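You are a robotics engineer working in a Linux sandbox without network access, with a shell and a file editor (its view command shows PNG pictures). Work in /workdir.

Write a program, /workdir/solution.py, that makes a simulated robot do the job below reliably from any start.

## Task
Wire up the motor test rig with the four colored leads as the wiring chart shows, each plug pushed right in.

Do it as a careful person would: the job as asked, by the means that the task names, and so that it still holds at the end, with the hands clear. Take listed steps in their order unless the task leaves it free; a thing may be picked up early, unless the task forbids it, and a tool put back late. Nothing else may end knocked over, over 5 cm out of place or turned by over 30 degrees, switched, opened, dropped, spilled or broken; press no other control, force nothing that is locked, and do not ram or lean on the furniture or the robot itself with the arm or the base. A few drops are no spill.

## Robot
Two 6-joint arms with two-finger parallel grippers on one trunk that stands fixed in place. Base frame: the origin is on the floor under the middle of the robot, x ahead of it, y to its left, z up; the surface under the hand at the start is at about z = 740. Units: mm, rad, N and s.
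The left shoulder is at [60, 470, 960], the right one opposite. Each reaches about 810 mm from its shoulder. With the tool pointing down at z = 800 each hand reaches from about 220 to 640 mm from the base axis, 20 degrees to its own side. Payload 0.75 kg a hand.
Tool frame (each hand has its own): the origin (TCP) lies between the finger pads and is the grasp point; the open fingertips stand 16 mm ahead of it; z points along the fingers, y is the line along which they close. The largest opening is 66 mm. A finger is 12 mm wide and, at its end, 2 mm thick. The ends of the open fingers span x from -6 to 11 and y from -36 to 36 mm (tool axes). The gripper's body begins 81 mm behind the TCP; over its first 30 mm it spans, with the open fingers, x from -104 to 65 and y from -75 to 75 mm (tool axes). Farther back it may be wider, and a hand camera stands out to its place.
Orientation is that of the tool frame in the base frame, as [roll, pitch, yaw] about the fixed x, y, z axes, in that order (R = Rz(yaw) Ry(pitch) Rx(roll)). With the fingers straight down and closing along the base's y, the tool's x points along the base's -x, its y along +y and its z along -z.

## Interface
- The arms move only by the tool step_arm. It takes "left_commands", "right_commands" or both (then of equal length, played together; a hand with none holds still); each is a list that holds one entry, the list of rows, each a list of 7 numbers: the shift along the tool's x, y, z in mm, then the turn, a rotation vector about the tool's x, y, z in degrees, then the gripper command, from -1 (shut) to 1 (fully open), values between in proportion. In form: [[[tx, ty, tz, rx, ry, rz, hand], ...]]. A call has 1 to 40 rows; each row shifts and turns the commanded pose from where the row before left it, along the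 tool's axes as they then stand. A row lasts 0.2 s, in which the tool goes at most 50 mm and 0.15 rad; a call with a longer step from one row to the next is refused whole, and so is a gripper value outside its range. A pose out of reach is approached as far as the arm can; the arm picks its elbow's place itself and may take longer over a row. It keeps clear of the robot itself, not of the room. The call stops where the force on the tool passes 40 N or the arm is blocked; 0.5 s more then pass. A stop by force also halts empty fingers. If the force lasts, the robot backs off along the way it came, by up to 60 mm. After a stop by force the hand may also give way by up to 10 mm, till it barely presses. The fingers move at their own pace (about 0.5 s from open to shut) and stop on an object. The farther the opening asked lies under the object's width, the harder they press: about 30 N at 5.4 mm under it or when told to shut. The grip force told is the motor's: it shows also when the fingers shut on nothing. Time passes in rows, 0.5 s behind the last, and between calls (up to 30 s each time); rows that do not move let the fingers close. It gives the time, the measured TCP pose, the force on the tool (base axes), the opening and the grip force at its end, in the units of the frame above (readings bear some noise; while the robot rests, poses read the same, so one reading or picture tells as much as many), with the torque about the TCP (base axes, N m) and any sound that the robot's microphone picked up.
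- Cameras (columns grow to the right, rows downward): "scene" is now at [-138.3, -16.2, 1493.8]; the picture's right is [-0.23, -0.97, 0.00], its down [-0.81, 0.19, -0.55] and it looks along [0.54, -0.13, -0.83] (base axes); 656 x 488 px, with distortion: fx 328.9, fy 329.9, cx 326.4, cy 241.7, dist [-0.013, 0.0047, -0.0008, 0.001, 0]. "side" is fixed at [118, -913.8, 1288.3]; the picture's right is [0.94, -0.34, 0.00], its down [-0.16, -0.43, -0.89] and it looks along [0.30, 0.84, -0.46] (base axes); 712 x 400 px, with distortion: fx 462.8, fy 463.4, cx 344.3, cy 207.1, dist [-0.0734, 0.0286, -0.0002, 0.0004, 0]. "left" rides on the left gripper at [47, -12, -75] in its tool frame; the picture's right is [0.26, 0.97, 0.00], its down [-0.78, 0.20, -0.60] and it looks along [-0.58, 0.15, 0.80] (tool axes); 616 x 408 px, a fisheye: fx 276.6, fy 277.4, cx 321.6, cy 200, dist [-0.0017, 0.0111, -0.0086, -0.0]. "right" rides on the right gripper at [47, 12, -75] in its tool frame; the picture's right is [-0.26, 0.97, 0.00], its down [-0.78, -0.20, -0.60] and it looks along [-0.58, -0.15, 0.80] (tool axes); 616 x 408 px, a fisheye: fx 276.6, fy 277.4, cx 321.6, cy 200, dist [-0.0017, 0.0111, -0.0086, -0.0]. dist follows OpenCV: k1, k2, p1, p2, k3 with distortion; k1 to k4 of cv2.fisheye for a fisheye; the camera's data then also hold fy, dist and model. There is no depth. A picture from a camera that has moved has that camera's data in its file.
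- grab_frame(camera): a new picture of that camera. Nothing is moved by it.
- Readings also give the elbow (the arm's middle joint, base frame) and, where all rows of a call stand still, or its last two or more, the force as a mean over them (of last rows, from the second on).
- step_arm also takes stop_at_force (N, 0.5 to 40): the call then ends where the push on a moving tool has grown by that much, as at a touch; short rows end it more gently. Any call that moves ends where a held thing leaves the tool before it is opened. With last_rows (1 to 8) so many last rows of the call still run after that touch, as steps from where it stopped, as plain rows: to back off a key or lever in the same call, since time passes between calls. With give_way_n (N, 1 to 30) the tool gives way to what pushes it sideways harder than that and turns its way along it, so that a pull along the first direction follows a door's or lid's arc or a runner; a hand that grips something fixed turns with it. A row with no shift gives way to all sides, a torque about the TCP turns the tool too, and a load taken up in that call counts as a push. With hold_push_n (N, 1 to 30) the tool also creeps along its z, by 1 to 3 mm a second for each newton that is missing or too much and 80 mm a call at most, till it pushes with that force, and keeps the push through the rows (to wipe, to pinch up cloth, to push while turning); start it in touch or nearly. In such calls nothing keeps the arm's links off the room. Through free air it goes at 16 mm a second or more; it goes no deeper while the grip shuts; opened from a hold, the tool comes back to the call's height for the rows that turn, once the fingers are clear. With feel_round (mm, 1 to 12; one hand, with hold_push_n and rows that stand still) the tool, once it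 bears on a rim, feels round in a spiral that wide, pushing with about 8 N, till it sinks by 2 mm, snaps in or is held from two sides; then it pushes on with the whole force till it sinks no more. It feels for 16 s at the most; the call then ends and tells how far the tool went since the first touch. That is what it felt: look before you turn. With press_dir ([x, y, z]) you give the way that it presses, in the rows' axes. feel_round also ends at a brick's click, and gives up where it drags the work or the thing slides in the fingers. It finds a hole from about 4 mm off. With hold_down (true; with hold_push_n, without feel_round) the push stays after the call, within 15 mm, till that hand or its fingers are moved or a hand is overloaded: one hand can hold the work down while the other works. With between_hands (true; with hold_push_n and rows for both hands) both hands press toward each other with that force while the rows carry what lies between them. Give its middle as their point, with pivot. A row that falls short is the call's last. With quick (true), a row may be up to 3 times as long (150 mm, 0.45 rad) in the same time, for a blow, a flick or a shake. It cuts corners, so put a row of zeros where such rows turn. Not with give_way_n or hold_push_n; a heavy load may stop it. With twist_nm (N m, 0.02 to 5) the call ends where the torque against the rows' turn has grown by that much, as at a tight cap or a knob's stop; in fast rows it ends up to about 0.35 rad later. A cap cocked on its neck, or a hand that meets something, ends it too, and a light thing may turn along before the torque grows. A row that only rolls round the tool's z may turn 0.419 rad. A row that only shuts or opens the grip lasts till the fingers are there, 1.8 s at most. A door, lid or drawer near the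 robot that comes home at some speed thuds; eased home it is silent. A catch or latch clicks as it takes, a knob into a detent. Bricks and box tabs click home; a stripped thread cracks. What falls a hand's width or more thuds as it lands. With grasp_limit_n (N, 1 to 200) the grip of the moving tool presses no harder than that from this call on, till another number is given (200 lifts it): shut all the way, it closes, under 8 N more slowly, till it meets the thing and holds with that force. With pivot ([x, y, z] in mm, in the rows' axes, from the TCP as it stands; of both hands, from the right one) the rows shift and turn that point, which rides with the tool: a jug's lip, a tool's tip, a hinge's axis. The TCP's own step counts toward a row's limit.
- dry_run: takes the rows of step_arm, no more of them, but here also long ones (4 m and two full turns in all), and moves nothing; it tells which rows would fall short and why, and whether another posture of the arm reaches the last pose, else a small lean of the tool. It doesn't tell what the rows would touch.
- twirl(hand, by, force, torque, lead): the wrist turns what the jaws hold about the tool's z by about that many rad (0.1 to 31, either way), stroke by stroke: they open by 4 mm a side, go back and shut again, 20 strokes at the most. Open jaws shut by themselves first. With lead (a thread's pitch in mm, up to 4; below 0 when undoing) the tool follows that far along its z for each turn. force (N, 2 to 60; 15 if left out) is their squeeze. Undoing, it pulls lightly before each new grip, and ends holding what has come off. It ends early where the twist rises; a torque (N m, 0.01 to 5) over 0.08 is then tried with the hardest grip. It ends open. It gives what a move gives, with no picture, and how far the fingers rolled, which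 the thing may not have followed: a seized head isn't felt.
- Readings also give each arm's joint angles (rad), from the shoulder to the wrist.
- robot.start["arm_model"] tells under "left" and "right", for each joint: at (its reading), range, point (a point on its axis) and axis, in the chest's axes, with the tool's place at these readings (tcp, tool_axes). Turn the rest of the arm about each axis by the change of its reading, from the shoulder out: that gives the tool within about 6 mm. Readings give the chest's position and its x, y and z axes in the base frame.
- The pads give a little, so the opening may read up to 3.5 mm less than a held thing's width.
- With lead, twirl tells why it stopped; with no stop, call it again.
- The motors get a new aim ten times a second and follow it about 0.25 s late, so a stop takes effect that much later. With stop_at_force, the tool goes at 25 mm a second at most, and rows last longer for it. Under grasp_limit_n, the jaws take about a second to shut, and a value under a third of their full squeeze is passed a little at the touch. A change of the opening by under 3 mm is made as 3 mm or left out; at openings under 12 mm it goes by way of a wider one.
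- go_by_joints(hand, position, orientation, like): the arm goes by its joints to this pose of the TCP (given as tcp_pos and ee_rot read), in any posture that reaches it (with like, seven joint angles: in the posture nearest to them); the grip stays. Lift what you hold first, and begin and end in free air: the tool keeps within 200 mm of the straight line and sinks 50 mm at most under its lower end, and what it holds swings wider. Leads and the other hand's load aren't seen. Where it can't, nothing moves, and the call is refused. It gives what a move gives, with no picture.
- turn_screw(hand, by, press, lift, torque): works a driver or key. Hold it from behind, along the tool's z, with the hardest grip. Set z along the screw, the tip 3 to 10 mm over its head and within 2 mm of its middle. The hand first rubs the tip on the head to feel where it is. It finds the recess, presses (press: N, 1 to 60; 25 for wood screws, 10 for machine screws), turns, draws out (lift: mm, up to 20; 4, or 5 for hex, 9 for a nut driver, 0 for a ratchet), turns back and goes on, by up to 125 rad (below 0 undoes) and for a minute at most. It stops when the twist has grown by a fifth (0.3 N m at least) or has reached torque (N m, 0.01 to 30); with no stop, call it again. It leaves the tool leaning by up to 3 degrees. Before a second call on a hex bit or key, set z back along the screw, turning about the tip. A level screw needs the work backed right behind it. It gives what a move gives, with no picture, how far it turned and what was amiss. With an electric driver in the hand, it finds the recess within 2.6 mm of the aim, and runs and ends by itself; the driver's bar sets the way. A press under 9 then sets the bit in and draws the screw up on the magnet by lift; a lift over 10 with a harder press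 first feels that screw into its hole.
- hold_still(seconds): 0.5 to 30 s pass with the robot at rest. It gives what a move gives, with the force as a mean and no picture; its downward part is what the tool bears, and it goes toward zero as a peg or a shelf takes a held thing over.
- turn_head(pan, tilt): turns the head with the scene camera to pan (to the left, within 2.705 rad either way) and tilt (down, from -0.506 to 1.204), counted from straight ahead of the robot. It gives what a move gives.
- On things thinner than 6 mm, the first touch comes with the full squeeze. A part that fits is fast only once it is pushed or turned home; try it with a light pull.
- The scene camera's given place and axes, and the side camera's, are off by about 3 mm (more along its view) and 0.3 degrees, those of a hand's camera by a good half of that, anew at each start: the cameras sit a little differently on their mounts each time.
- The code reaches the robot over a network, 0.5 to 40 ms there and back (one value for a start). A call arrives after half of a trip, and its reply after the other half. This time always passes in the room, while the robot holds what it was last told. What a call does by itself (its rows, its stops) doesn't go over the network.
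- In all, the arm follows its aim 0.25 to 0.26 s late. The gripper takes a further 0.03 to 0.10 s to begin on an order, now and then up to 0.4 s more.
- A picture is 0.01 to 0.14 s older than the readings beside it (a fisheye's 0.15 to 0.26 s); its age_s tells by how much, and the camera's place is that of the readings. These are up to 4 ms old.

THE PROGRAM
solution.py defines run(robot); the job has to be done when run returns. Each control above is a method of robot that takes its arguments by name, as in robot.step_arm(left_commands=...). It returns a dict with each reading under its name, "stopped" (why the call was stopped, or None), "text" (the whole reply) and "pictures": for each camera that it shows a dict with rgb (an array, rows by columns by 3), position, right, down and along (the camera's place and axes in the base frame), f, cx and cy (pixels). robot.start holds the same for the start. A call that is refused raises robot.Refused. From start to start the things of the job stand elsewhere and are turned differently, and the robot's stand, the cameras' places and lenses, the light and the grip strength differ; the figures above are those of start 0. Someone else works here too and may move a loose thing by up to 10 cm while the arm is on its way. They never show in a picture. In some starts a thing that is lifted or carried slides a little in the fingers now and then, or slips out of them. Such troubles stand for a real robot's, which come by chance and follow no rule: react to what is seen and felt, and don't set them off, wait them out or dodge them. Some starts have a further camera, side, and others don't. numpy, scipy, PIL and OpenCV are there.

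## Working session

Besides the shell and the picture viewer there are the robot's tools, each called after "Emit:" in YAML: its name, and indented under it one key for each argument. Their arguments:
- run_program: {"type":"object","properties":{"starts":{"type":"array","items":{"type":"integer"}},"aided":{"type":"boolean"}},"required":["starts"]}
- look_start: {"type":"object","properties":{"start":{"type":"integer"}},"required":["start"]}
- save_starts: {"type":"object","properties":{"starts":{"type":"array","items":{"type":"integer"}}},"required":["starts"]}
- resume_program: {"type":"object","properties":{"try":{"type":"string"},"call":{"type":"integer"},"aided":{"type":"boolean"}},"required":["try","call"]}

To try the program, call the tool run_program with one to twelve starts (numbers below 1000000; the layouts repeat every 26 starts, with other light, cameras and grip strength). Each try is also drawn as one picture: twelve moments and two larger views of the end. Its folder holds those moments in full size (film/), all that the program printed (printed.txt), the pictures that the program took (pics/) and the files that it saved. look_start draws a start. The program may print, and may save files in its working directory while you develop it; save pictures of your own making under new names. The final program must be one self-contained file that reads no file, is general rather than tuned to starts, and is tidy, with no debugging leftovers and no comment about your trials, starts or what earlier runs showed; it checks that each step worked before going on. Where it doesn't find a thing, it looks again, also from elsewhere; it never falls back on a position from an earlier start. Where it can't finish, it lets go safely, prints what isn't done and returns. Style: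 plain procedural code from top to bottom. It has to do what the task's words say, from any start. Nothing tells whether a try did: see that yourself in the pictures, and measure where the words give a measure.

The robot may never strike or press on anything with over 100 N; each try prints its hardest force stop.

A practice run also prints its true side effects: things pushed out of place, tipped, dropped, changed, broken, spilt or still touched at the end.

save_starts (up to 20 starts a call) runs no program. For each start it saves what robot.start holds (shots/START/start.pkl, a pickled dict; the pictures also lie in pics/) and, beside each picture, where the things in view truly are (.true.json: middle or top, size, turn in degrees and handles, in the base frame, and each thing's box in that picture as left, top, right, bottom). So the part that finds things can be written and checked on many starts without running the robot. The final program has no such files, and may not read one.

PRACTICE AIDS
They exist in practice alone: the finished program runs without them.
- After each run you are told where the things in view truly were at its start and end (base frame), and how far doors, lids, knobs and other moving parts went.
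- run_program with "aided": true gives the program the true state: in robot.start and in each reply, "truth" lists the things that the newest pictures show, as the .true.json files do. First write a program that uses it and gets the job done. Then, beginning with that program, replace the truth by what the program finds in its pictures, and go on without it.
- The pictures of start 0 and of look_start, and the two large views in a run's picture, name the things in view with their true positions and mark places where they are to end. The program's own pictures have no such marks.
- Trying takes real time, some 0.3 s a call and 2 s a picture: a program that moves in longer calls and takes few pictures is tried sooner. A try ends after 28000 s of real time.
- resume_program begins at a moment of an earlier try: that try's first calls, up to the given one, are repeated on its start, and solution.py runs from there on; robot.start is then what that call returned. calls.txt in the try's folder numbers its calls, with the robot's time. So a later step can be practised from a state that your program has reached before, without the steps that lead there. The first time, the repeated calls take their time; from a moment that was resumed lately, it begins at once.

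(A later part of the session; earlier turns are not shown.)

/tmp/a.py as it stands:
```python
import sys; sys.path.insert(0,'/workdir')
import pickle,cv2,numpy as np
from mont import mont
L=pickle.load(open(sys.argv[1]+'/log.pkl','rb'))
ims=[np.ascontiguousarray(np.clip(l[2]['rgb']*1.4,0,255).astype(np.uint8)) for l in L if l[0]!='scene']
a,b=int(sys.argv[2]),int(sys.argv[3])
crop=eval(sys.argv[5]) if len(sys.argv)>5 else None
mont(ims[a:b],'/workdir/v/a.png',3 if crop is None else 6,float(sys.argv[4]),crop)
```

```bash
cd /workdir && cat src/d_job.py && cat build.py && cat exp/common.py && cat exp/a.py
```

```text
# ---------------------------------------------------------------- overview

def survey(bot, rig, pan=0.0):
    """Looks at the whole table with the hands out of the way and finds the boxes anew."""
    for hand in HANDS:
        park(bot, rig, hand)
    if pan != bot.pan:
        note(bot, bot.robot.turn_head(pan=pan, tilt=0.85))
        bot.pan = pan
    bot.tag = ('survey',)  #D
    view = look(bot, 'scene')
    boxes = {}
    for name in BOXES:
        p, R, share = box_from_above(view, name, rig.boxes.get(name))
        if name in rig.boxes and (share < 0.7 or np.linalg.norm(p - rig.boxes[name][0]) > 8):
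            p, R, share = max((p, R, share), box_from_above(view, name), key=lambda found: found[2])
        if name not in rig.boxes or share < 0.7 or np.linalg.norm(p - rig.boxes[name][0]) > 3: print(' box', name, p, round(np.degrees(heading_of(R))), round(share, 2))  #D
        if share < 0.5:
            return None
        boxes[name] = p, R
    rig.boxes = boxes
    places, colours, seen = top_view(view, np.arange(170, 640, 2.0), np.arange(-600, 600, 2.0), TABLE + PLUG_HALF)
    free = off_boxes(rig, places, 4)
    maps = colour_maps(colours, seen & free, 2.0)
    mat = cv2.morphologyEx(maps['mat'].astype(np.uint8), cv2.MORPH_OPEN, np.ones((9, 9)))
    _, labels, stats, _ = cv2.connectedComponentsWithStats(cv2.morphologyEx(mat, cv2.MORPH_CLOSE, np.ones((17, 17))))
    if len(stats) < 2:
        return None
    hull = cv2.convexHull(cv2.findNonZero((labels == 1 + np.argmax(stats[1:, 4])).astype(np.uint8)))
    on_mat = cv2.fillConvexPoly(np.zeros_like(mat), hull, 1)
    rig.map = SimpleNamespace(places=places, likeness=maps,
                              off_mat=2 * cv2.distanceTransform(1 - on_mat, cv2.DIST_L2, 3),
                              clutter=np.max([maps[c] for c in TINT] + [~free, on_mat == 0], 0))
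    return view


def loose_plugs(rig, colour, count):
    """The likeliest loose plugs of a colour in the overview, without those looked for in vain."""
    penalty = 0.5 * ramp(rig.map.off_mat, 0, 30)
    for other, place in rig.in_vain:
        if other == colour:
            penalty = penalty + (np.linalg.norm(rig.map.places - place, axis=-1) < 25)
    spots = plug_spots(rig.map.places, rig.map.likeness[colour], 2.0, count + 1, penalty)
    print(' spots', colour, [(s.p[:2], round(np.degrees(s.heading)), round(float(s.score), 2)) for s in spots])  #D
    return [spot for spot in spots[:count] if spot.score > 0.4]


# ---------------------------------------------------------------- planning

def grasp_pose(plug, tilt, backward=False):
    """The hand's pose with the fingertips on the table, beside the middle of a plug's body."""
    heading = plug.heading + np.pi * backward
    tips = plug.p - 3 * rot_z(plug.heading)[:, 0] - PLUG_HALF * UP
    R = tool_axes(heading, tilt)
    return tips - R @ [2.5, 0, 18] + (3.5 + 5 * np.sin(tilt)) * UP, R


def strain(arm, rig, poses):
    """A cost for passing close to limits or things; infinite where a pose can't be taken."""
    room = min(leeway(arm, *pose) for pose in poses)
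    if room < 0:
        return np.inf
    gap = min(clearance(rig, *pose) for pose in poses)
    return np.inf if gap < 3 else 3 * ramp(room, 0.25, 0) ** 2 + 8 * ramp(gap, 16, 3) ** 2


def grasp_strain(arm, rig, plug, tilt, backward=False):
    p, R = grasp_pose(plug, tilt, backward)
    return strain(arm, rig, [(p - back * R[:, 2], R) for back in (0, 50, HOVER)] + [(p + 50 * UP, R)])


def ways_to_plug_in(bot, rig, socket):
    """For each hand and tilt of the fingers that will do at a socket: the cost and the best roll."""
    p, R = socket_pose(rig, socket)
    ways = {}
    for hand, tilt in itertools.product(HANDS, (0.25, 0.35, 0.45, 0.55, 0.62)):
        options = []
        for roll in (0, 0.15, -0.15, 0.3, -0.3, 0.45, -0.45):
            T = tool_axes(heading_of(R), tilt, roll)
            home = p - (PLUG_FRONT + 3) * R[:, 0] - T @ [2.5, 0, 16]
            poses = [(home, T), (home - 50 * R[:, 0], T), (p + R @ OVER_SOCKET, T)]
            options.append((strain(bot.arms[hand], rig, poses) + 3 * abs(roll) + 6 * abs(tilt - 0.42), roll))
        if min(options)[0] < np.inf:
            ways[hand, tilt] = min(options)
    return ways


def plan_hold(bot, rig, hand, socket, busy):
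    """The pose in which a hand best holds the controller down, clear of the busy arm's body."""
    foot, Q = rig.boxes['controller']
    arm, side, options = bot.arms[hand], HANDS[hand], []
    points = np.vstack([HAND_POINTS[HAND_POINTS[:, 2] < -35], WRIST_POINTS])
    for x, y, heading, tilt, spin in itertools.product((45, 70, 90), (-25, 0, 25, 45), np.radians(range(-100, 21, 20)),
                                                       (0.3, 0.55, 0.8, 1.0), (-0.8, -0.4, 0, 0.4, 0.8)):
        T = tool_axes(side * heading, tilt) @ rot_z(spin)
        p = foot + Q @ [x, side * y, BOXES['controller']['height']] - T @ [2.5, 0, 17]
        lever = abs(side * y - socket_offset(socket)[1])
        options.append((lever / 50 + 1.5 * tilt + 0.5 * abs(spin) + abs(x - 70) / 60, p, T))
    best = (np.inf, None)
    for cost, p, T in sorted(options, key=lambda option: option[0]):
        room = min(leeway(arm, p + height * UP, T) for height in (-60, 0, 50))
        if cost < best[0] and room > 0:
            gap = min(cdist(body_of(arm, p, T), busy).min() - 15, 2 * clearance(rig, p, T, points))
            cost += 3 * ramp(room, 0.2, 0) ** 2 + 5 * ramp(gap, 60, 15) ** 2
            if gap > 15 and cost < best[0]:
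                best = cost, (p, T)
                bot.why = round(cost, 1), round(gap), round(room, 2), ((p + T @ [2.5, 0, 17] - foot) @ Q)[:2].round(), np.arccos(-T[2, 2]).round(1)  #D
    return best[1]


def plan_direct(bot, rig, plug, socket, ways):
    """The easiest way to take a plug from where it lies right to a socket, if there is one."""
    moves = [SimpleNamespace(cost=cost + grasp_strain(bot.arms[hand], rig, plug, tilt), plug=plug, hand=hand,
                             tilt=tilt, backward=False, roll=roll, socket=socket, lay_at=None)
             for (hand, tilt), (cost, roll) in ways.items()]
    return min((move for move in moves if move.cost < np.inf), key=lambda move: move.cost, default=None)


def plan_relay(bot, rig, plug, socket, ways, anchor):
    """The easiest way to lay a plug on a free place from which it can go right to a socket."""
    grasps = sorted((grasp_strain(bot.arms[hand], rig, plug, tilt, backward) + 2 * abs(tilt - 0.25) + backward,
                     hand, tilt, backward)
                    for hand, tilt, backward in itertools.product(HANDS, (0, 0.12, 0.25, 0.4, 0.55), (False, True)))
    grasps = [grasp for grasp in grasps if grasp[0] < np.inf][:4]
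    clutter = cv2.blur(rig.map.clutter.astype(np.float32), (35, 35))[::10, ::10]
    places = rig.map.places[::10, ::10]
    target = socket_pose(rig, socket)[0]
    cost = 40 * clutter + (np.linalg.norm(places - plug.p, axis=-1) + np.linalg.norm(places - target, axis=-1)) / 150
    cost += np.abs(places[..., 1]) / 100
    if anchor is not None:
        cost += np.maximum(np.linalg.norm(places - anchor, axis=-1) - 230, 0) / 8
    best = None
    for k in np.argsort(cost, axis=None)[:400]:
        place, base = places.reshape(-1, 3)[k], cost.flat[k]
        if not grasps or best and base + grasps[0][0] + min(ways.values())[0] > best.cost:
            break
        for heading in np.radians(range(-90, 91, 30)):
            laid = SimpleNamespace(p=place, heading=heading)
            pulled = np.cos(heading - np.arctan2(*(place - (plug.p if anchor is None else anchor))[1::-1]))
            for first, hand, tilt, backward in grasps:
                total = base + first + 1 - pulled + grasp_strain(bot.arms[hand], rig, laid, tilt, backward)
                if total < (best.cost if best else np.inf):
                    onward = plan_direct(bot, rig, laid, socket, ways)
                    if onward and (not best or total + onward.cost < best.cost):
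                        best = SimpleNamespace(cost=total + onward.cost, plug=plug, hand=hand, tilt=tilt,
                                               backward=backward, socket=socket, lay_at=laid)
    return best


def plan_move(bot, rig, colour, plugs):
    """What to do next with a lead: a plug, the hand that takes it and where it goes."""
    free = [socket for socket in rig.wiring[colour] if socket not in rig.filled]
    taken = [socket_pose(rig, socket) for socket in rig.wiring[colour] if socket in rig.filled]
    anchor = taken[0][0] - 40 * taken[0][1][:, 0] if taken else None
    ways = {socket: ways_to_plug_in(bot, rig, socket) for socket in free}
    pairs = [(plug, socket) for plug in plugs for socket in free if ways[socket]]
    direct = [plan_direct(bot, rig, plug, socket, ways[socket]) for plug, socket in pairs]

    def burden(plug, socket):
        return np.linalg.norm(plug.p - socket_pose(rig, socket)[0]) ** 2 / 200 ** 2

    def with_other_end(move):
        rest = [min(other.cost, 10) + burden(*pair) if other else 10 + burden(*pair)
                for pair, other in zip(pairs, direct) if pair[0] is not move.plug and pair[1] != move.socket]
        return move.cost + 1.5 * burden(move.plug, move.socket) + sum(rest)

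    move = min(filter(None, direct), key=with_other_end, default=None)
    if move and move.cost < 6:
        return move
    for plug, socket in sorted(pairs, key=lambda pair: burden(*pair)):
        relay = plan_relay(bot, rig, plug, socket, ways[socket], anchor)
        if relay:
            onward = plan_direct(bot, rig, relay.lay_at, socket, ways[socket])
            return move if move and move.cost < onward.cost + 4 else relay
    return move


# ---------------------------------------------------------------- taking and laying down

def lower_to_table(bot, hand, p, R):
    """Lowers the fingertips to about p, till they touch."""
    if not (settle(bot, hand, p + 12 * UP, R, 2) and nudge(bot, hand, p + 7 * UP, R, still=2)):
        return False
    bearing = force_on(bot, hand)[2]
    for height in np.arange(4, -10, -2.0):
        if not nudge(bot, hand, p + height * UP, R, free=False, still=2):
            return False
        if measured(bot, hand)[0][2] > p[2] + height + 1.2 and force_on(bot, hand)[2] > bearing + 3:
            break
    print('   down', measured(bot, hand)[0] - p, height, force_on(bot, hand), round(bearing, 1))  #D
    return True


def approach(bot, rig, colour, plugs):
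    """Brings a hand over one of the plugs; returns the move that suits it as it is seen from there."""
    for _ in range(4):
        move = plan_move(bot, rig, colour, plugs)
        if not move:
            return None
        print(' plan', move.hand, move.plug.p, round(np.degrees(move.plug.heading)), 'tilt', move.tilt, move.backward, move.socket, move.lay_at or move.roll, round(move.cost, 1))  #D
        park(bot, rig, next(hand for hand in HANDS if hand != move.hand))
        p, R = grasp_pose(move.plug, move.tilt, move.backward)
        bot.arms[move.hand].grip = OPEN / 33 - 1
        if not travel(bot, rig, move.hand, p - HOVER * R[:, 2], R):
            return None
        bot.tag = ('hover', colour, move.plug.p)  #D
        seen = plug_on_table(look(bot, move.hand), colour, move.plug.p, 50)
        if not seen:
            rig.in_vain.append((colour, move.plug.p))
            return None
        if np.linalg.norm((seen.p - move.plug.p)[:2]) < 25 and abs(wrap(seen.heading - move.plug.heading)) < 0.35:
            move.plug = seen
            return move
        plugs = [seen]
    return None


def take(bot, rig, colour, move):
    """Takes the plug under the hand; returns its pose in the tool's frame, or None."""
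    hand, plug = move.hand, move.plug
    for back in (55, 26):
        p, R = grasp_pose(plug, move.tilt, move.backward)
        if not settle(bot, hand, p - back * R[:, 2], R, 3):
            return None
        bot.tag = ('near', colour, plug.p)  #D
        plug = plug_on_table(look(bot, hand), colour, plug.p, 20)
        if not plug:
            return None
    p, R = grasp_pose(plug, move.tilt, move.backward)
    if not (lower_to_table(bot, hand, p, R) and set_fingers(bot, hand, 0)):
        return None
    tcp, T = measured(bot, hand)
    held = (plug.p - tcp) @ T * [1, 0, 1], T.T @ rot_z(plug.heading)
    print('   grip', bot.reply[hand + '_opening'], bot.reply[hand + '_gripper_force'], tcp - p)  #D
    if abs(bot.reply[hand + '_opening'] - HELD) > 1.8 or not nudge(bot, hand, p + 50 * UP, R, free=False):
        return None
    if move.lay_at:
        return held if holds_plug(bot, hand) else None
    bot.tag = ('held', colour, held)  #D
    seen, share = plug_in_hand(look(bot, hand), colour, held)
    print('   held', held[0], seen[0], np.degrees(rotvec(held[1].T @ seen[1])), round(share, 2))  #D
    return seen if holds_plug(bot, hand) else None


def let_go(bot, hand):
    """Opens the fingers and lifts them clear of the plug."""
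    p, R = measured(bot, hand)
    set_fingers(bot, hand, OPEN)
    return nudge(bot, hand, p + 30 * UP - 5 * R[:, 2], R, free=False)


def lay_down(bot, rig, move, place):
    p, R = grasp_pose(place, move.tilt, move.backward)
    done = travel(bot, rig, move.hand, p + 50 * UP, R) and lower_to_table(bot, move.hand, p, R)
    return let_go(bot, move.hand) and done


# ---------------------------------------------------------------- plugging in

def find_socket(bot, rig, hand, socket, T):
    """Looks at the box from above its face; returns the socket's pose as this hand sees it."""
    p, R = socket_pose(rig, socket)
    for aside in (0, 25 * HANDS[hand]):
        if not travel(bot, rig, hand, p + R @ (OVER_SOCKET + [0, aside, 0]), T):
            return None
        bot.tag = ('box', socket, rig.boxes[socket[0]])  #D
        foot, Q, share = box_from_hand(look(bot, hand), socket[0], *rig.boxes[socket[0]])
        print('   box', socket, (foot + Q @ socket_offset(socket) - p) @ R, np.degrees(rotvec(R.T @ Q)), round(share, 2))  #D
        if share > 0.5:
            return foot + Q @ socket_offset(socket), Q
    return None


def push_home(bot, hand, R):
    """Pushes along the socket till the plug snaps in, circling so that the pin doesn't bind."""
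    first, snaps = measured(bot, hand)[0], bot.snaps
    for push, radius in ((7, 6), (7, 6), (8, 5), (8, 7), (9, 6), (10, 8), (11, 6), (12, 8), (14, 6), (16, 8)):
        p, T = pressing(bot.arms[hand], *measured(bot, hand), push * R[:, 0])
        circle = [(p + R @ [0, radius * np.cos(a), radius * np.sin(a) - 1], T) for a in np.arange(16) * np.pi / 4]
        done = send(bot, hand, circle + [(p, T)], still=2)
        print('     push', push, (measured(bot, hand)[0] - first) @ R, force_on(bot, hand) @ R, truth(bot))  #D
        if bot.snaps > snaps or not done or (measured(bot, hand)[0] - first) @ R[:, 0] > 18:
            break


def plug_in(bot, rig, colour, move, held):
    """Carries the held plug to its socket and pushes it in; True if it snapped home."""
    hand, socket = move.hand, move.socket
    bot.hand = hand  #D
    found = find_socket(bot, rig, hand, socket, tool_axes(heading_of(rig.boxes[socket[0]][1]), move.tilt, move.roll))
    if not found or not holds_plug(bot, hand):
        return False
    hole, R = found
    T = R @ rot([move.roll, 0, 0]) @ held[1].T
    aim, snaps = np.zeros(3), bot.snaps

    def tip():
        return held[0] + held[1] @ PIN_TIP

    def place(depth):
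        return hole + R @ (aim + [depth, 0, 0]) - T @ tip(), T

    def error():
        p, Q = measured(bot, hand)
        return (p + Q @ tip() - hole) @ R

    def look_again(span, depth):
        nonlocal hole, held
        bot.tag = ('socket', colour, socket, hole, R, held)  #D
        view = look(bot, hand)
        held, plug_share = plug_in_hand(view, colour, held)
        seen, share = socket_from_hand(view, socket, hole, R, held, span, depth)
        moved = (seen - hole) @ R  #D
        if share > 0.4:
            hole = seen
        print('   socket moved', moved, round(share, 2), 'tip', tip(), round(plug_share, 2), 'error', error())  #D
        return share > 0.4 and holds_plug(bot, hand)

    if not send(bot, hand, [(place(-40)[0] + 80 * UP, T), place(-40)]):
        return False
    if not (nudge(bot, hand, *place(-34)) and nudge(bot, hand, *place(-28)) and look_again(12, 8)):
        return False
    if not (nudge(bot, hand, *place(-22)) and nudge(bot, hand, *place(-17)) and look_again(5, 4)):
        return False
    for dy, dz in ((0, 0), (0, 0), (0, -1.5), (0, 1.5), (1.5, 0), (-1.5, 0), (0, -3), (0, 3)):
        aim[1:] = dy, dz
        if not (nudge(bot, hand, *place(-12)) and nudge(bot, hand, *place(-8)) and look_again(3, 0.5)):
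            return False
        if not (nudge(bot, hand, *place(-5.5)) and nudge(bot, hand, *place(-3), still=3)):
            return False
        rest = force_on(bot, hand) @ R
        trace = []  #D
        for depth in np.arange(-0.5, 15, 2.5):
            if not nudge(bot, hand, *place(depth), free=False, still=2):
                return False
            trace.append('%.1f:%.0f' % (error()[0], (force_on(bot, hand) @ R - rest)[0]))  #D
            if (force_on(bot, hand) @ R - rest)[0] < -6.5:
                break
        print('     in', dy, dz, ' '.join(trace), error(), force_on(bot, hand) @ R - rest, truth(bot))  #D
        if error()[0] > 7:
            bot.state = dict(hand=hand, R=R, rest=rest, hole=hole, held=held, colour=colour, socket=socket, rig=rig)  #D
            if bot.snaps == snaps:
                push_home(bot, hand, R)
            if bot.snaps == snaps:
                for depth in (error()[0], 8, -2, -12, -25):
                    nudge(bot, hand, *place(depth), free=False)
            return bot.snaps > snaps
        # The tip is on the face: that tells how far away the face is.
        sight = hole - measured(bot, hand)[0] - T @ [47, -12 * HANDS[hand], -75]
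        hole = hole + sight / (sight @ R[:, 0]) * (error()[0] - 0.5)
        look_again(3, 0.1)
        if not nudge(bot, hand, *place(-17), free=False):
            return False
    return False


def check_socket(bot, rig, hand, colour, socket, T):
    """How far the plug stands out of its socket, seen from above; None if it isn't seen there."""
    p, R = socket_pose(rig, socket)
    if not travel(bot, rig, hand, p + R @ OVER_SOCKET, T):
        return None
    bot.tag = ('check', colour, socket, rig.boxes[socket[0]])  #D
    view = look(bot, hand)
    foot, Q, box_share = box_from_hand(view, socket[0], *rig.boxes[socket[0]])
    gap, share = gap_at_socket(view, colour, foot + Q @ socket_offset(socket), Q)
    print('   check', socket, (foot + Q @ socket_offset(socket) - p) @ R, round(box_share, 2), 'gap', round(gap, 1), round(share, 2))  #D
    return gap if min(share, box_share) > 0.35 else None


def next_step(bot, rig, colour):
    """One move toward connecting a lead."""
    missing = sum(socket not in rig.filled for socket in rig.wiring[colour])
    move = approach(bot, rig, colour, loose_plugs(rig, colour, missing))
    if not move:
        print('RESULT no approach')  #D
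        return
    hand = move.hand
    held = take(bot, rig, colour, move)
    if not held:
        print('RESULT not taken')  #D
        let_go(bot, hand)
    elif move.lay_at:
        print('RESULT relay')  #D
        lay_down(bot, rig, move, move.lay_at)
    elif plug_in(bot, rig, colour, move, held):
        p, T = measured(bot, hand)
        nudge(bot, hand, p, T, free=False)
        let_go(bot, hand)
        check_socket(bot, rig, hand, colour, move.socket, T)
        rig.filled.append(move.socket)
        print('RESULT in')  #D
        print(f'{colour} lead is in {move.socket[0]} {move.socket[1]}')
    elif holds_plug(bot, hand):
        print('RESULT not in')  #D
        lay_down(bot, rig, move, move.plug)
    else:
        print('RESULT lost')  #D
        let_go(bot, hand)


def truth(bot):  #D
    return ' '.join('%s%s/%d/%d' % (t['name'][:3], np.array(t['centre'], int), t['yaw'], t['tilt']) for t in bot.reply.get('truth', []) if 'plug' in t['name'] and np.linalg.norm(t['centre'] - np.array(bot.reply[bot.hand + '_tcp_pos'])) < 35)  #D
  #D
  #D
def run(robot):
    bot = SimpleNamespace(robot=robot, reply=robot.start, pan=None, snaps=0,
                          arms={hand: make_arm(robot.start, hand) for hand in HANDS})
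    bot.log, bot.tag = [], None  #D
    for hand, arm in bot.arms.items():
        arm.command = measured(bot, hand)
    rig = SimpleNamespace(boxes={}, wiring=None, filled=[], in_vain=[], map=None)
    try:  #D
        wire_up(bot, rig)
    finally:  #D
        pickle.dump((robot.start['arm_model'], bot.log), open('log.pkl', 'wb'))  #D


def wire_up(bot, rig):
    for pan in (0.0, 0.15, -0.15):
        view = survey(bot, rig, pan)
        rig.wiring = view and read_chart(view, rig)
        if rig.wiring:
            break
    else:
        print('Not done: the rig or its chart was not found.')
        return
    # Leads between near sockets go first, so that the longer runs lie around them.
    for colour in sorted(rig.wiring, key=lambda c: np.ptp([SOCKETS.index(s) for s in rig.wiring[c]])):
        for _ in range(5):
            if all(socket in rig.filled for socket in rig.wiring[colour]):
                break
            print('==', colour, round(bot.reply['t']))  #D
            next_step(bot, rig, colour)
            survey(bot, rig)
    print('filled', len(rig.filled))  #D
import sys,re
src=''.join(open('/workdir/src/'+f).read() for f in('a_base.py','b_arm.py','c_see.py','d_job.py'))
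if len(sys.argv)>1 and sys.argv[1]=='final':
    out=[];ded=False
    for l in src.split('\n'):
        if l.rstrip().endswith('#D'):
            if l.strip().startswith('try:'): ded=True
            if l.strip().startswith('finally:'): ded=False
            continue
        out.append(l[4:] if ded else l)
    src='\n'.join(out)
else:
    src=src.replace("import pickle  #D","import pickle, builtins\n_f=[]\ndef print(*a):\n    if not _f: _f.append(open('dbg.txt','w'))\n    builtins.print(*a,file=_f[0],flush=True)\n    if str(a[0]).startswith(('Not','All','filled')): builtins.print(*a)")
if len(sys.argv)>1 and sys.argv[1].endswith('.py'):
    if len(sys.argv)>2:
        import glob,base64
        src+='\nimport base64\nSTATE=pickle.loads(base64.b64decode(%r))\n'%base64.b64encode(__import__('pickle').dumps({f:__import__('pickle').load(open(f,'rb')) for f in glob.glob('/workdir/runs/%s*/state.pkl'%sys.argv[2])}))
    src+='\n'+open('/workdir/exp/common.py').read()+open(sys.argv[1]).read()
open('/workdir/solution.py','w').write(src)
class Stop(Exception): pass
def rel(bot, colour):
    T = bot.reply.get('truth', []); tcp = np.array(bot.reply[bot.hand + '_tcp_pos'])
    P = [t for t in T if t['name'] == colour + ' plug' and np.linalg.norm(t['centre'] - tcp) < 35]; B = [t for t in T if t['name'] == 'speed controller']
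    if not P or not B: return ''
    P, B = P[0], B[0]; Q = rot_z(np.radians(B['yaw'] + 90))
    l = (np.array(P['centre']) - B['centre']) @ Q
    if not hasattr(bot, 'b0'): bot.b0 = np.r_[B['centre'][:2], B['yaw']]
    return 'gap %.0f z%d yaw %d tilt %d box %s' % (-l[0] - 76, P['centre'][2] - 780, P['yaw'] - B['yaw'], P['tilt'] - 90, (np.r_[B['centre'][:2], B['yaw']] - bot.b0).astype(int))
def push_home(bot, hand, R):
    st = bot.state; st['rig'].map = None
    pickle.dump((bot.arms, st, bot.reply['t']), open('state.pkl', 'wb'))
    print('STOP', bot.reply['t'], bot.robot.n)
    strategy(bot, hand, R, st['colour']); raise Stop
class Count:
    def __init__(s, r): s.r, s.n, s.start, s.Refused = r, 0, r.start, r.Refused
    def __getattr__(s, k):
        def f(**a): s.n += 1; return getattr(s.r, k)(**a)
        return f
def wire_up(bot, rig):
    bot.robot = Count(bot.robot)
    try:
        survey(bot, rig); rig.wiring = {'blue': [('controller', 'OUT B')] * 2}
        for _ in range(3): next_step(bot, rig, 'blue'); survey(bot, rig)
    except Stop: pass
if 'STATE' in globals():
  def run(robot):
    if isinstance(STATE, dict):
        arms, st, t = min(STATE.values(), key=lambda s: np.linalg.norm(s[0][s[1]['hand']].command[0] - robot.start[s[1]['hand'] + '_tcp_pos']) + 10 * abs(s[2] - robot.start['t']))
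    bot = SimpleNamespace(robot=robot, reply=robot.start, pan=0.0, arms=arms, log=[], tag=None, snaps=0, hand=st['hand'])
    robot.grab_frame(camera=st['hand'])
    strategy(bot, st['hand'], st['R'], st['colour'])
def strategy(bot, hand, R, colour):
    arm = bot.arms[hand]; first = measured(bot, hand)[0]
    print('P start', rel(bot, colour))
    for push, ry, rz in ((6, 5, 7), (7, 5, 9), (7, 3, 7), (8, 5, 9), (8, 3, 7), (9, 5, 9), (9, 3, 7), (10, 5, 9)):
        p, T = pressing(arm, *measured(bot, hand), push * R[:, 0])
        circle = [(p + R @ [0, ry * np.sin(a * 1.5), rz * np.sin(a) + 1], T) for a in np.arange(1, 17) * np.pi / 4]
        send(bot, hand, circle, still=1, grasp_limit_n=9)
        print('P', push, (measured(bot, hand)[0] - first) @ R, force_on(bot, hand) @ R, bot.reply[hand + '_opening'], rel(bot, colour), 'SNAP' * bot.snaps)
        if bot.snaps: break
```

View /workdir/start0/pics/000_scene.png

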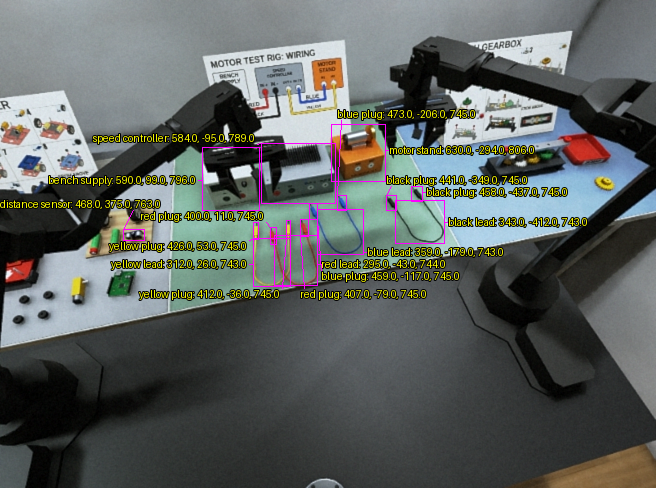

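```bash
cd /workdir && ls runs | tail -20 && ls runs/029_start0 runs/029_start0/film && cat runs/029_start0/dbg.txt | cut -c1-200 | head -120; cat lv.py; cat aim.py; cat /tmp/h.py
```

```text
019_start0
020_start0
021_start0
022_start0
023_start0
024_start0
025_start0
026_start0
027_start0
028_start0
029_start0
029_start1
030_start1
030_start2
030_start3
030_start4
030_start5
030_start6
030_start8
030_start9
runs/029_start0:
calls.txt
dbg.txt
film
film.png
log.pkl
pics
printed.txt
solution.py

runs/029_start0/film:
00_0s.png
01_43s.png
02_89s.png
03_139s.png
04_206s.png
05_304s.png
06_465s.png
07_551s.png
08_634s.png
09_774s.png
10_888s.png
11_1001s.png
 box supply [532.3  99.7 740. ] 1 0.85
 box controller [519.6 -92.9 740. ] 0 0.95
 box motor [ 563.7 -298.7  740. ] 6 0.93
   chart [(13, 'black', 1.42), (23, 'red', 0.51), (47, 'red', 0.45), (57, 'black', 1.35), (69, 'yellow', 0.39), (79, 'blue', 0.5), (104, 'blue', 0.45), (113, 'yellow', 0.39)]
== red 6
 spots red [(array([406., -78.]), 0, 1.13), (array([398.,  12.]), 0, 1.11), (array([234., -40.]), 100, 0.49)]
 plan right [406.  -78.  745.5] 0 tilt 0.45 False ('controller', 'IN+') 0 0.6
   table red [399.6 -87.9 737.1] 6 score 1.08 share 1.00
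   table red [404.1 -88.5 740.8] 5 score 1.04 share 0.88
   table red [405.2 -88.5 741.6] 5 score 1.13 share 0.77
   down [ 0.9  0.  -2.3] -4.0 [-5.  -6.3  6.9] 2.6
   grip 9.9 30.4 [ 1.1  0.8 -2.4]
   held [-0.1 -0.  16.8] [-2.8 -1.1 19. ] [ 0.2 -0.6  0. ] 0.93
   box ('controller', 'IN+') [-5.  -5.8 -7.7] [0.3 1.6 2.2] 0.96
   socket moved [ 3.7 -2.3  1.3] 1.0 tip [-32.3  -0.8  34. ] 0.93 error [-32.4   0.7  -2.7]
   socket moved [0.2 0.2 1.2] 0.99 tip [-32.6  -0.7  33.6] 0.93 error [-16.7   0.2  -1.2]
   socket moved [-0.  -0.1  0.3] 1.0 tip [-32.5  -0.8  33.8] 0.93 error [-8.1 -0.8 -1.5]
     in 0 0 -0.1:-1 3.2:-0 4.3:-3 4.7:5 4.5:-8 [ 4.5  1.  -2.4] [-7.6 -4.3  1.8] red[490 -22 780]/-90/88
   socket moved [-0.   0.2  0.7] 1.0 tip [-32.6  -0.8  33.6] 0.93 error [ 0.5  1.5 -0.7]
   socket moved [-0.  -0.3 -0.3] 0.98 tip [-32.9  -0.8  33.4] 0.96 error [-8.  -0.3 -0.1]
     in 0 0 -1.2:-7 [-1.2 -2.1 -1.3] [-7.1 -8.4  0.4] red[488 -25 778]/-89/89
   socket moved [-0.  -0.1  0.3] 1.0 tip [-32.9  -0.9  33.5] 0.93 error [ 0.6 -2.1 -2.4]
   socket moved [-0.   0.6 -0.1] 0.99 tip [-33.2  -0.6  33.5] 0.93 error [-7.9  0.7  0.6]
     in 0 -1.5 -0.3:1 1.3:-0 3.1:-3 3.2:-8 [ 3.2  0.8 -1.5] [-7.7 -5.3  3.6] red[490 -22 779]/-90/89
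   socket moved [-0.  -0.3  0.5] 0.97 tip [-32.9  -1.1  33.2] 0.93 error [ 0.1  1.  -0.5]
   socket moved [-0.  -0.3 -0.6] 0.93 tip [-33.3  -0.9  31.4] 0.96 error [-8.3 -0.5  3.8]
     in 0 1.5 -0.1:5 1.0:-1 2.5:-1 3.8:-5 5.4:-9 [5.4 1.  1.4] [-8.8 -5.6  4.3] red[496 -23 779]/-90/92
   socket moved [-0.   0.2  1.3] 0.84 tip [-33.1  -1.   31. ] 0.93 error [0.3 1.4 3.2]
   socket moved [-0.  -0.5 -0.1] 0.65 tip [-33.8  -0.6  29.3] 0.96 error [-8.3  3.2  1.3]
     in 1.5 0 -5.8:-2 -5.5:-8 [-5.5  5.2 -2.5] [-8.  -5.3  2.2] red[490 -20 772]/-90/94
   socket moved [-0.   0.7 -0.2] 0.91 tip [-33.8  -0.8  28.6] 0.95 error [ 0.3  3.6 -4.6]
   socket moved [-0.  -0.1  0.1] 1.0 tip [-34.1  -0.7  28.5] 0.97 error [-7.2 -1.3  2.5]
     in -1.5 0 -1.1:-1 1.0:-2 3.3:-2 3.7:-6 4.8:-10 [4.8 0.5 0.8] [-10.1  -5.4   3.7] red[494 -23 778]/-90/95
   socket moved [-0.  -0.   0.6] 1.0 tip [-34.1  -0.5  28.1] 0.95 error [0.3 1.3 2.9]
   socket moved [-0.  -0.5 -0.6] 0.77 tip [-34.4  -0.4  26.8] 0.95 error [-7.7 -0.4 -1. ]
     in 0 -3 -4.2:-5 -3.5:-9 [-3.5  1.1 -5.2] [-9.2 -4.6  3.5] red[490 -23 768]/-91/99
   socket moved [-0.   0.6  0.3] 1.0 tip [-34.3  -0.7  25.2] 0.95 error [-0.2 -0.1 -6.1]
   socket moved [-0.  -0.3  0. ] 0.98 tip [-34.6  -0.9  25.3] 0.95 error [-6.4 -0.2  3.1]
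     in 0 3 0.0:-0 2.6:1 2.9:-1 2.9:-6 3.2:-9 [3.2 0.7 1.5] [-8.5 -2.3  4.1] red[494 -22 776]/-90/99
   socket moved [-0.   0.1  0.3] 0.92 tip [-34.4  -0.6  24.9] 0.95 error [0.3 1.3 2.7]
RESULT not in
   down [1.1 1.8 4.4] 0.0 [-4.1 -4.2  6.5] 2.6
== red 148
 spots red [(array([402., -76.]), 0, 1.15), (array([434.,  36.]), 10, 1.14), (array([388.,  30.]), -170, 0.43)]
 plan left [434.   36.  745.5] 10 tilt 0.62 False ('supply', '+') 0 2.3
   table red [432.7  27.7 754.2] 4 score 1.13 share 1.00
   table red [432.1  27.9 751. ] 4 score 1.16 share 1.00
   table red [430.2  27.5 750.4] 4 score 1.15 share 0.95
   down [-0.5 -1.4 -6.2] -8.0 [-1.9 -1.3 10.7] 1.9
   grip 9.9 29.2 [-0.1  0.6 -6.3]
   held [-3.1 -0.  15.4] [-0.3 -1.4 14.1] [-0.   0.1  0.5] 0.66
   box ('supply', '+') [ 1.2 -3.8  1.7] [ 2.1 -1.8 -1.4] 0.89
   socket moved [-1.  -5.9  1. ] 0.77 tip [-27.1  -0.5  34.5] 0.67 error [-26.6   5.6  -2.9]
   socket moved [-0.9  0.6  0. ] 0.99 tip [-27.6  -0.4  34.9] 0.7 error [-14.3  -0.   -1.2]
   socket moved [-0.   0.3 -0.1] 0.98 tip [-27.5  -0.1  34.5] 0.68 error [-8.5 -0.3  0.7]
     in 0 0 -5.3:-4 -5.2:-7 [-5.2 -1.8 -3. ] [-7.3  2.8  1.6] red[502  73 776]/-87/95
   socket moved [ 0.  -0.6 -0.6] 1.0 tip [-30.6  -0.3  34. ] 0.89 error [ 2.9 -1.  -2.4]
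   socket moved [ 0.  -0.1  0.2] 0.99 tip [-31.4  -0.5  35. ] 0.92 error [-6.8  0.6 -1.4]
     in 0 0 -0.6:0 2.0:-0 3.8:-1 6.0:-1 7.5:-4 8.0:-9 [ 8.   1.4 -1.8] [-8.6  5.   3.7] red[506  75 777]/-88/96
     push 7 [ 2.9 -0.5 -0.7] [-7.2  0.3  3.1] red[508  75 777]/-87/97
     push 7 [ 5.3 -1.4  0.2] [-10.9   2.5   5.7] red[510  74 778]/-86/95
     push 8 [ 9.2 -1.8  2. ] [-11.4   1.3   5.7] red[514  73 779]/-87/93
     push 8 [12.2 -2.5  2.8] [-7.1  0.4  3.7] red[517  72 779]/-87/92
   ! left 223 ['heard: snap']
     push 9 [17.1 -2.2  3.4] [-7.6 -0.   3.2] red[521  72 780]/-87/91
   check ('supply', '+') [ 2.6 -7.2  2.4] 0.91 gap 0.3 1.0
RESULT in
red lead is in supply +
 box supply [534.1  96.5 740. ] 3 0.79
== red 233
 spots red [(array([412., -82.]), -50, 1.14), (array([518.,  76.]), 0, 0.71)]
 plan right [412.  -82.  745.5] -50 tilt 0.45 False ('controller', 'IN+') 0 0.7
   table red [401.9 -90.3 733.4] -44 score 1.10 share 0.94
   table red [404.7 -89.  738.9] -46 score 1.05 share 0.79
   table red [408.8 -93.5 735.8] -45 score 1.13 share 0.81
   down [1.1 1.2 2.4] -2.0 [-5.2 -7.9  6.7] 1.7
   grip 9.9 29.7 [1.7 2.5 2.1]
   held [ 0.3 -0.  21.6] [-2.1 -0.3 21.3] [-0.1 -0.9  0.2] 0.89
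   box ('controller', 'IN+') [-5.  -5.6 -7.4] [0.4 1.6 2.3] 0.96
   socket moved [ 3.3 -2.3  1.7] 1.0 tip [-30.8  -1.1  34.4] 0.95 error [-32.4   2.6  -0.6]
   socket moved [0.1 0.  0.9] 1.0 tip [-30.8  -1.   34.1] 0.92 error [-16.3   0.   -0.3]
   socket moved [-0.   0.   0.4] 1.0 tip [-30.4  -1.   34.2] 0.93 error [-8.   0.6 -1.4]
     in 0 0 -0.2:2 2.8:-0 3.9:-0 6.9:-0 8.9:-2 9.2:-4 10.0:-9 [10.   0.2 -1.3] [-9.1 -5.   3.7] red[494 -22 783]/-90/84
     push 7 [ 7.2 -1.2 -3. ] [-0.4  4.5 -0.7] red[501 -23 780]/-89/89
     push 7 [ 9.8 -0.4 -3.8] [-6.2  2.6  5. ] red[504 -22 780]/-91/91
     push 8 [12.8  0.3 -4. ] [-7.1  1.2  2.5] red[507 -21 780]/-91/91
   ! right 294 ['heard: snap']
     push 8 [16.4  1.6 -4.4] [-8.2  0.3  2.7] red[510 -20 779]/-91/92
   check ('controller', 'IN+') [-0.7 -2.2 -6.7] 0.94 gap 0.5 1.0
RESULT in
red lead is in controller IN+
== blue 304
 spots blue [(array([ 458., -116.]), 10, 1.14), (array([ 472., -204.]), 10, 1.12), (array([ 486., -212.]), -20, 0.39)]
 plan right [ 458.  -116.   745.5] 10 tilt 0.45 False ('controller', 'OUT B') 0 0.6
   table blue [ 454.6 -124.5  738.5] 9 score 1.17 share 0.96
   table blue [ 460.4 -126.3  739.1] 9 score 1.13 share 0.95
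   table blue [ 460.7 -126.8  740.7] 9 score 1.19 share 0.92
   down [ 1.   1.8 -1.1] -4.0 [-6.  -4.8  6.5] 2.6
   grip 9.9 29.8 [ 1.9  2.9 -1. ]
   held [ 1.7 -0.  17.6] [-0.7 -1.2 18. ] [ 0.1 -1.7  0.5] 0.85
   path right 0.02 -0.01 85 0.15
   box ('controller', 'OUT B') [-3.7 -6.3 -6. ] [0.7 0.8 1. ] 0.92
   socket moved [ 4.7 -3.5  1.3] 0.86 tip [-30.4  -0.6  33.1] 0.93 error [-32.2   4.2  -1.9]
   socket moved [-0.1  0.2  0.9] 0.79 tip [-30.4  -0.7  32.9] 0.92 error [-16.2   0.7  -0.9]
   socket moved [0.  0.  0.4] 0.88 tip [-30.6  -0.4  32.3] 0.91 error [-7.7  0.9  0.6]
     in 0 0 -1.1:-1 1.0:-1 3.6:-0 6.0:-1 7.2:-2 8.7:-5 11.8:-5 [11.8 -0.2 -1.1] [-5.3 -2.2  1.2] blu[ 498 -163  781]/-92/88
     push 7 [ 3.7 -0.1 -0.5] [-7.5 -2.2  0.7] blu[ 502 -163  781]/-92/89
     push 7 [ 5.  -0.1 -2. ] [-12.4  -4.5   2.2] blu[ 503 -163  780]/-92/91
     push 8 [ 5.5 -0.1 -2.3] [-15.5  -4.3   4.9] blu[ 503 -163  779]/-92/91
     push 8 [ 5.7  0.1 -2.3] [-18.6  -6.9   5.9] blu[ 503 -163  779]/-92/91
     push 9 [ 5.9  0.1 -2.3] [-17.5  -5.4   4.3] blu[ 504 -163  779]/-92/91
     push 10 [ 6.8  0.  -2.3] [-18.1  -5.8   6.1] blu[ 504 -163  779]/-92/91
     push 11 [ 8.   0.  -2.1] [-17.5  -5.4   2.7] blu[ 506 -163  779]/-92/92
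   ! right 382 ['heard: snap']
     push 12 [11.2 -0.7 -2.1] [-13.6  -3.    2.7] blu[ 509 -164  779]/-92/91
   check ('controller', 'OUT B') [-1.8 -5.9 -6. ] 0.91 gap 0.4 1.0
RESULT in
blue lead is in controller OUT B
== blue 393
 spots blue [(array([ 470., -204.]), 10, 1.15), (array([ 504., -168.]), 0, 0.48)]
"log viewer: python lv.py RUN idx,idx.. [zoom]  (re-runs the vision of each logged look and draws it)"
import sys,glob,builtins
exec(''.join(open('/workdir/src/'+f).read() for f in('a_base.py','b_arm.py','c_see.py','d_job.py')))
from mont import mont
def load(run): return pickle.load(open(glob.glob(f'/workdir/runs/{run}*/log.pkl')[0],'rb'))[1]
def view_of(e): return make_view(SimpleNamespace(reply=e['reply']),e['camera'],e['picture'])
def redo(e):
    v=view_of(e); t=e['tag']; o=None
    if t[0] in('hover','near'): o=plug_on_table(v,t[1],t[2],50 if t[0]=='hover' else 20)
    if t[0]=='held': o=plug_in_hand(v,t[1],t[2])
    if t[0]=='box': o=box_from_hand(v,t[1][0],*t[2])
    if t[0] in('socket','home'): h=plug_in_hand(v,t[1],t[5]); o=h,socket_from_hand(v,t[2],t[3],t[4],h[0],6,3)
    if t[0]=='check':
        p,Q,s=box_from_hand(v,t[2][0],*t[3]); o=gap_at_socket(v,t[1],p+Q@socket_offset(t[2]),Q)
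    return v,o
def draw(v,k,crop=None,dots=True):
    g=min(2.2,190/np.percentile(v['image'],85)); im=cv2.resize(np.clip(v['image']*g,0,255).astype(np.uint8),None,fx=k,fy=k,interpolation=cv2.INTER_CUBIC)
    if dots:
      for c in cv2.findContours((v['clear']>.5).astype(np.uint8),cv2.RETR_LIST,cv2.CHAIN_APPROX_SIMPLE)[0]: cv2.polylines(im,[((c+.5)*k).astype(np.int32)],True,(0,200,255),1)
      for d in v.get('dbg',[]):
        for u,w,r in zip(d['u'],d['w0'],d['r']): cv2.circle(im,(int(round((u[0]+.5)*k-.5)),int(round((u[1]+.5)*k-.5))),1 if k>=2 else 0,(0,255,0) if w>.3 and abs(r)<1 else (255,0,255),-1)
    if crop: im=im[int(crop[1]*k):int(crop[3]*k),int(crop[0]*k):int(crop[2]*k)]
    return np.ascontiguousarray(im)
if __name__=='__main__':
    L=load(sys.argv[1])
    if len(sys.argv)==2: print(' '.join(f"{i}:{e['tag'][0]}" for i,e in enumerate(L))); sys.exit()
    mode=sys.argv[3] if len(sys.argv)>3 else 'f'; ims=[]
    for i in eval('list(np.r_['+sys.argv[2]+'])'):
        e=L[i]; v,o=redo(e); x=305 if e['camera']=='left' else 325
        if mode[0]=='f': im=draw(v,1,None,mode[-1]!='n')
        elif mode[0]=='s': im=draw(v,2,(130,190,530,400),mode[-1]!='n')
        elif mode[0]=='m': im=draw(v,2,(200,20,440,260),mode[-1]!='n')
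        else: im=draw(v,3,(x-50,70,x+50,240),mode[-1]!='n')
        sh=' %.2f %.2f'%(o[0][1],o[1][1]) if e['tag'][0] in('socket','home') else ' %.2f'%o[-1] if e['tag'][0] in('held','box','check') else ''
        cv2.putText(im,f"{i} {e['tag'][0]}"+sh,(3,14),0,.5,(255,255,0),1); ims.append(im)
    mont(ims,'/workdir/v/a.png',min(len(ims),dict(f=3,m=4,z=6,s=2)[mode[0]]))
"aim accuracy against truth: python aim.py RUN.."
from lv import *
NAMES={'supply':'bench supply','controller':'speed controller','motor':'motor stand'}
def true_error(e):
    t=e['tag']; T=e['reply'].get('truth',[]); tcp=np.array(e['reply'][e['camera']+'_tcp_pos'])
    P=[x for x in T if x['name']==t[1]+' plug' and np.linalg.norm(x['centre']-tcp)<40]; B=[x for x in T if x['name']==NAMES[t[2][0]]]
    if not P or not B: return None
    P,B=P[0],B[0]; Q=rot_z(np.radians(B['yaw']+90))
    hole=np.array([*B['centre'][:2],740.])-(59.5 if t[2][0]=='supply' else 65)*Q[:,0]+Q@socket_offset(t[2])
    tip=P['centre']+rot_z(np.radians(P['yaw']+90))@rot_y(np.radians(90-P['tilt']))@[30,0,0]
    return (tip-hole)@Q, P['yaw']-B['yaw'], P['tilt']-90
def looks(runs):
    for r in runs:
        for f in sorted(glob.glob(f'runs/{r}*/log.pkl')):
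            L=pickle.load(open(f,'rb'))[1]; n=0
            for i,e in enumerate(L):
                n=n+1 if e['tag'][0]=='socket' else 0
                if n: yield f[5:-8],i,n,e
if __name__=='__main__':
    for f,i,n,e in looks(sys.argv[1:]):
        if n!=3: continue
        te=true_error(e); t=e['tag']; v=view_of(e)
        if te is None: continue
        h,s1=plug_in_hand(v,t[1],t[5]); p,s2=socket_from_hand(v,t[2],t[3],t[4],h,3,.5); p2,_=socket_from_hand(v,t[2],t[3],t[4],h,3,20)
        tcp,T=v['tool']; tip=tcp+T@(h[0]+h[1]@PIN_TIP); o=np.degrees(rotvec(t[4].T@T@h[1]))
        print(f,i,t[1][:3],t[2][1],'est-true',(tip-p)@t[4]-te[0],'free',(tip-p2)@t[4]-te[0],'yaw %.1f pitch %.1f'%(o[2]-te[1],-o[1]-te[2]),'%.2f %.2f'%(s1,s2))
import sys; sys.path.insert(0,'/workdir')
from lv import *
import cam0
from scipy.spatial.distance import cdist
NAMES={'bench supply':'supply','speed controller':'controller','motor stand':'motor'}
def rig_of(s):
    boxes={}
    for t in cam0.truth(s):
        if t['name'] in NAMES:
            R=rot_z(np.radians(t['yaw']+90)); boxes[NAMES[t['name']]]=np.array([*t['centre'][:2],740.])-(59.5 if 'supply' in t['name'] else 65)*R[:,0],R
    if 'motor' not in boxes: boxes['motor']={7:(np.array([505,-250,740.]),rot_z(-.6)),16:(np.array([520,-200,740.]),rot_z(-.2))}[s]
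    return SimpleNamespace(boxes=boxes,filled=[])

BODY=np.vstack([HAND_POINTS,grid([-30,30],np.linspace(-75,75,7),[-110]),grid(np.linspace(-115,-40,4),[-22,22],[-140]),grid([-30,30],[-30,30],[-140,-170,-200,-230])])
def holders(bot,rig,hand):
    p0,R=rig.boxes['controller']; arm=bot.arms[hand]; out=[]; sg=HANDS[hand]
    for x,y,h,t,r in itertools.product((20,65,108),(82,),np.radians(range(-100,41,20)),(.2,.4,.6,.8,1.,1.2),(-1.2,-.8,-.4,0,.4,.8,1.2)):
        T=tool_axes(h*sg,t)@rot_z(r); p=p0+R@[x,y*sg,82]-T@[2.5,0,17]
        l=min(leeway(arm,p,T),leeway(arm,p+50*UP,T))
        if l<0: continue
        c=clearance(rig,p,T,BODY[BODY[:,2]<-35]); P=BODY@T.T+p
        if c<12 or ((P-p0)@R)[:,0].max()>170: continue
        out.append((P,l,c,(x,round(np.degrees(h*sg)),t,r)))
    return out
if __name__=='__main__':
  for s in range(26):
    st=pickle.load(open(f'shots/{s}/start.pkl','rb')); bot=SimpleNamespace(arms={h:make_arm(st,h) for h in HANDS}); rig=rig_of(s)
    o=[]; H={h:holders(bot,rig,h) for h in HANDS}
    for k in SOCKETS[2:6]:
        hand='left' if 'IN' in k[1] else 'right'; other='left' if hand=='right' else 'right'; p,R=socket_pose(rig,k); best=[]
        for t,r in itertools.product((.45,.62),(0,-.3*HANDS[hand],-.45*HANDS[hand])):
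            T=tool_axes(heading_of(R),t,r); home=p-18*R[:,0]-T@[2.5,0,16]; c=strain(bot.arms[hand],rig,[(home,T),(home-50*R[:,0],T),(p+R@OVER_SOCKET,T)])
            if c>3: continue
            O=BODY@T.T+home
            for P,l,cl,d in H[other]:
                g=cdist(P,O).min(); best.append((min(g/100,.4+l*2,.3+cl/50)-.1*abs(r),round(g),round(cl),t,r,d))
        b=max(best,default=None); o.append('%3d %2d %.2f %5.2f %-20s'%(b[1:]) if b else '-')
    print('%2d'%s,'|'.join(o))
```

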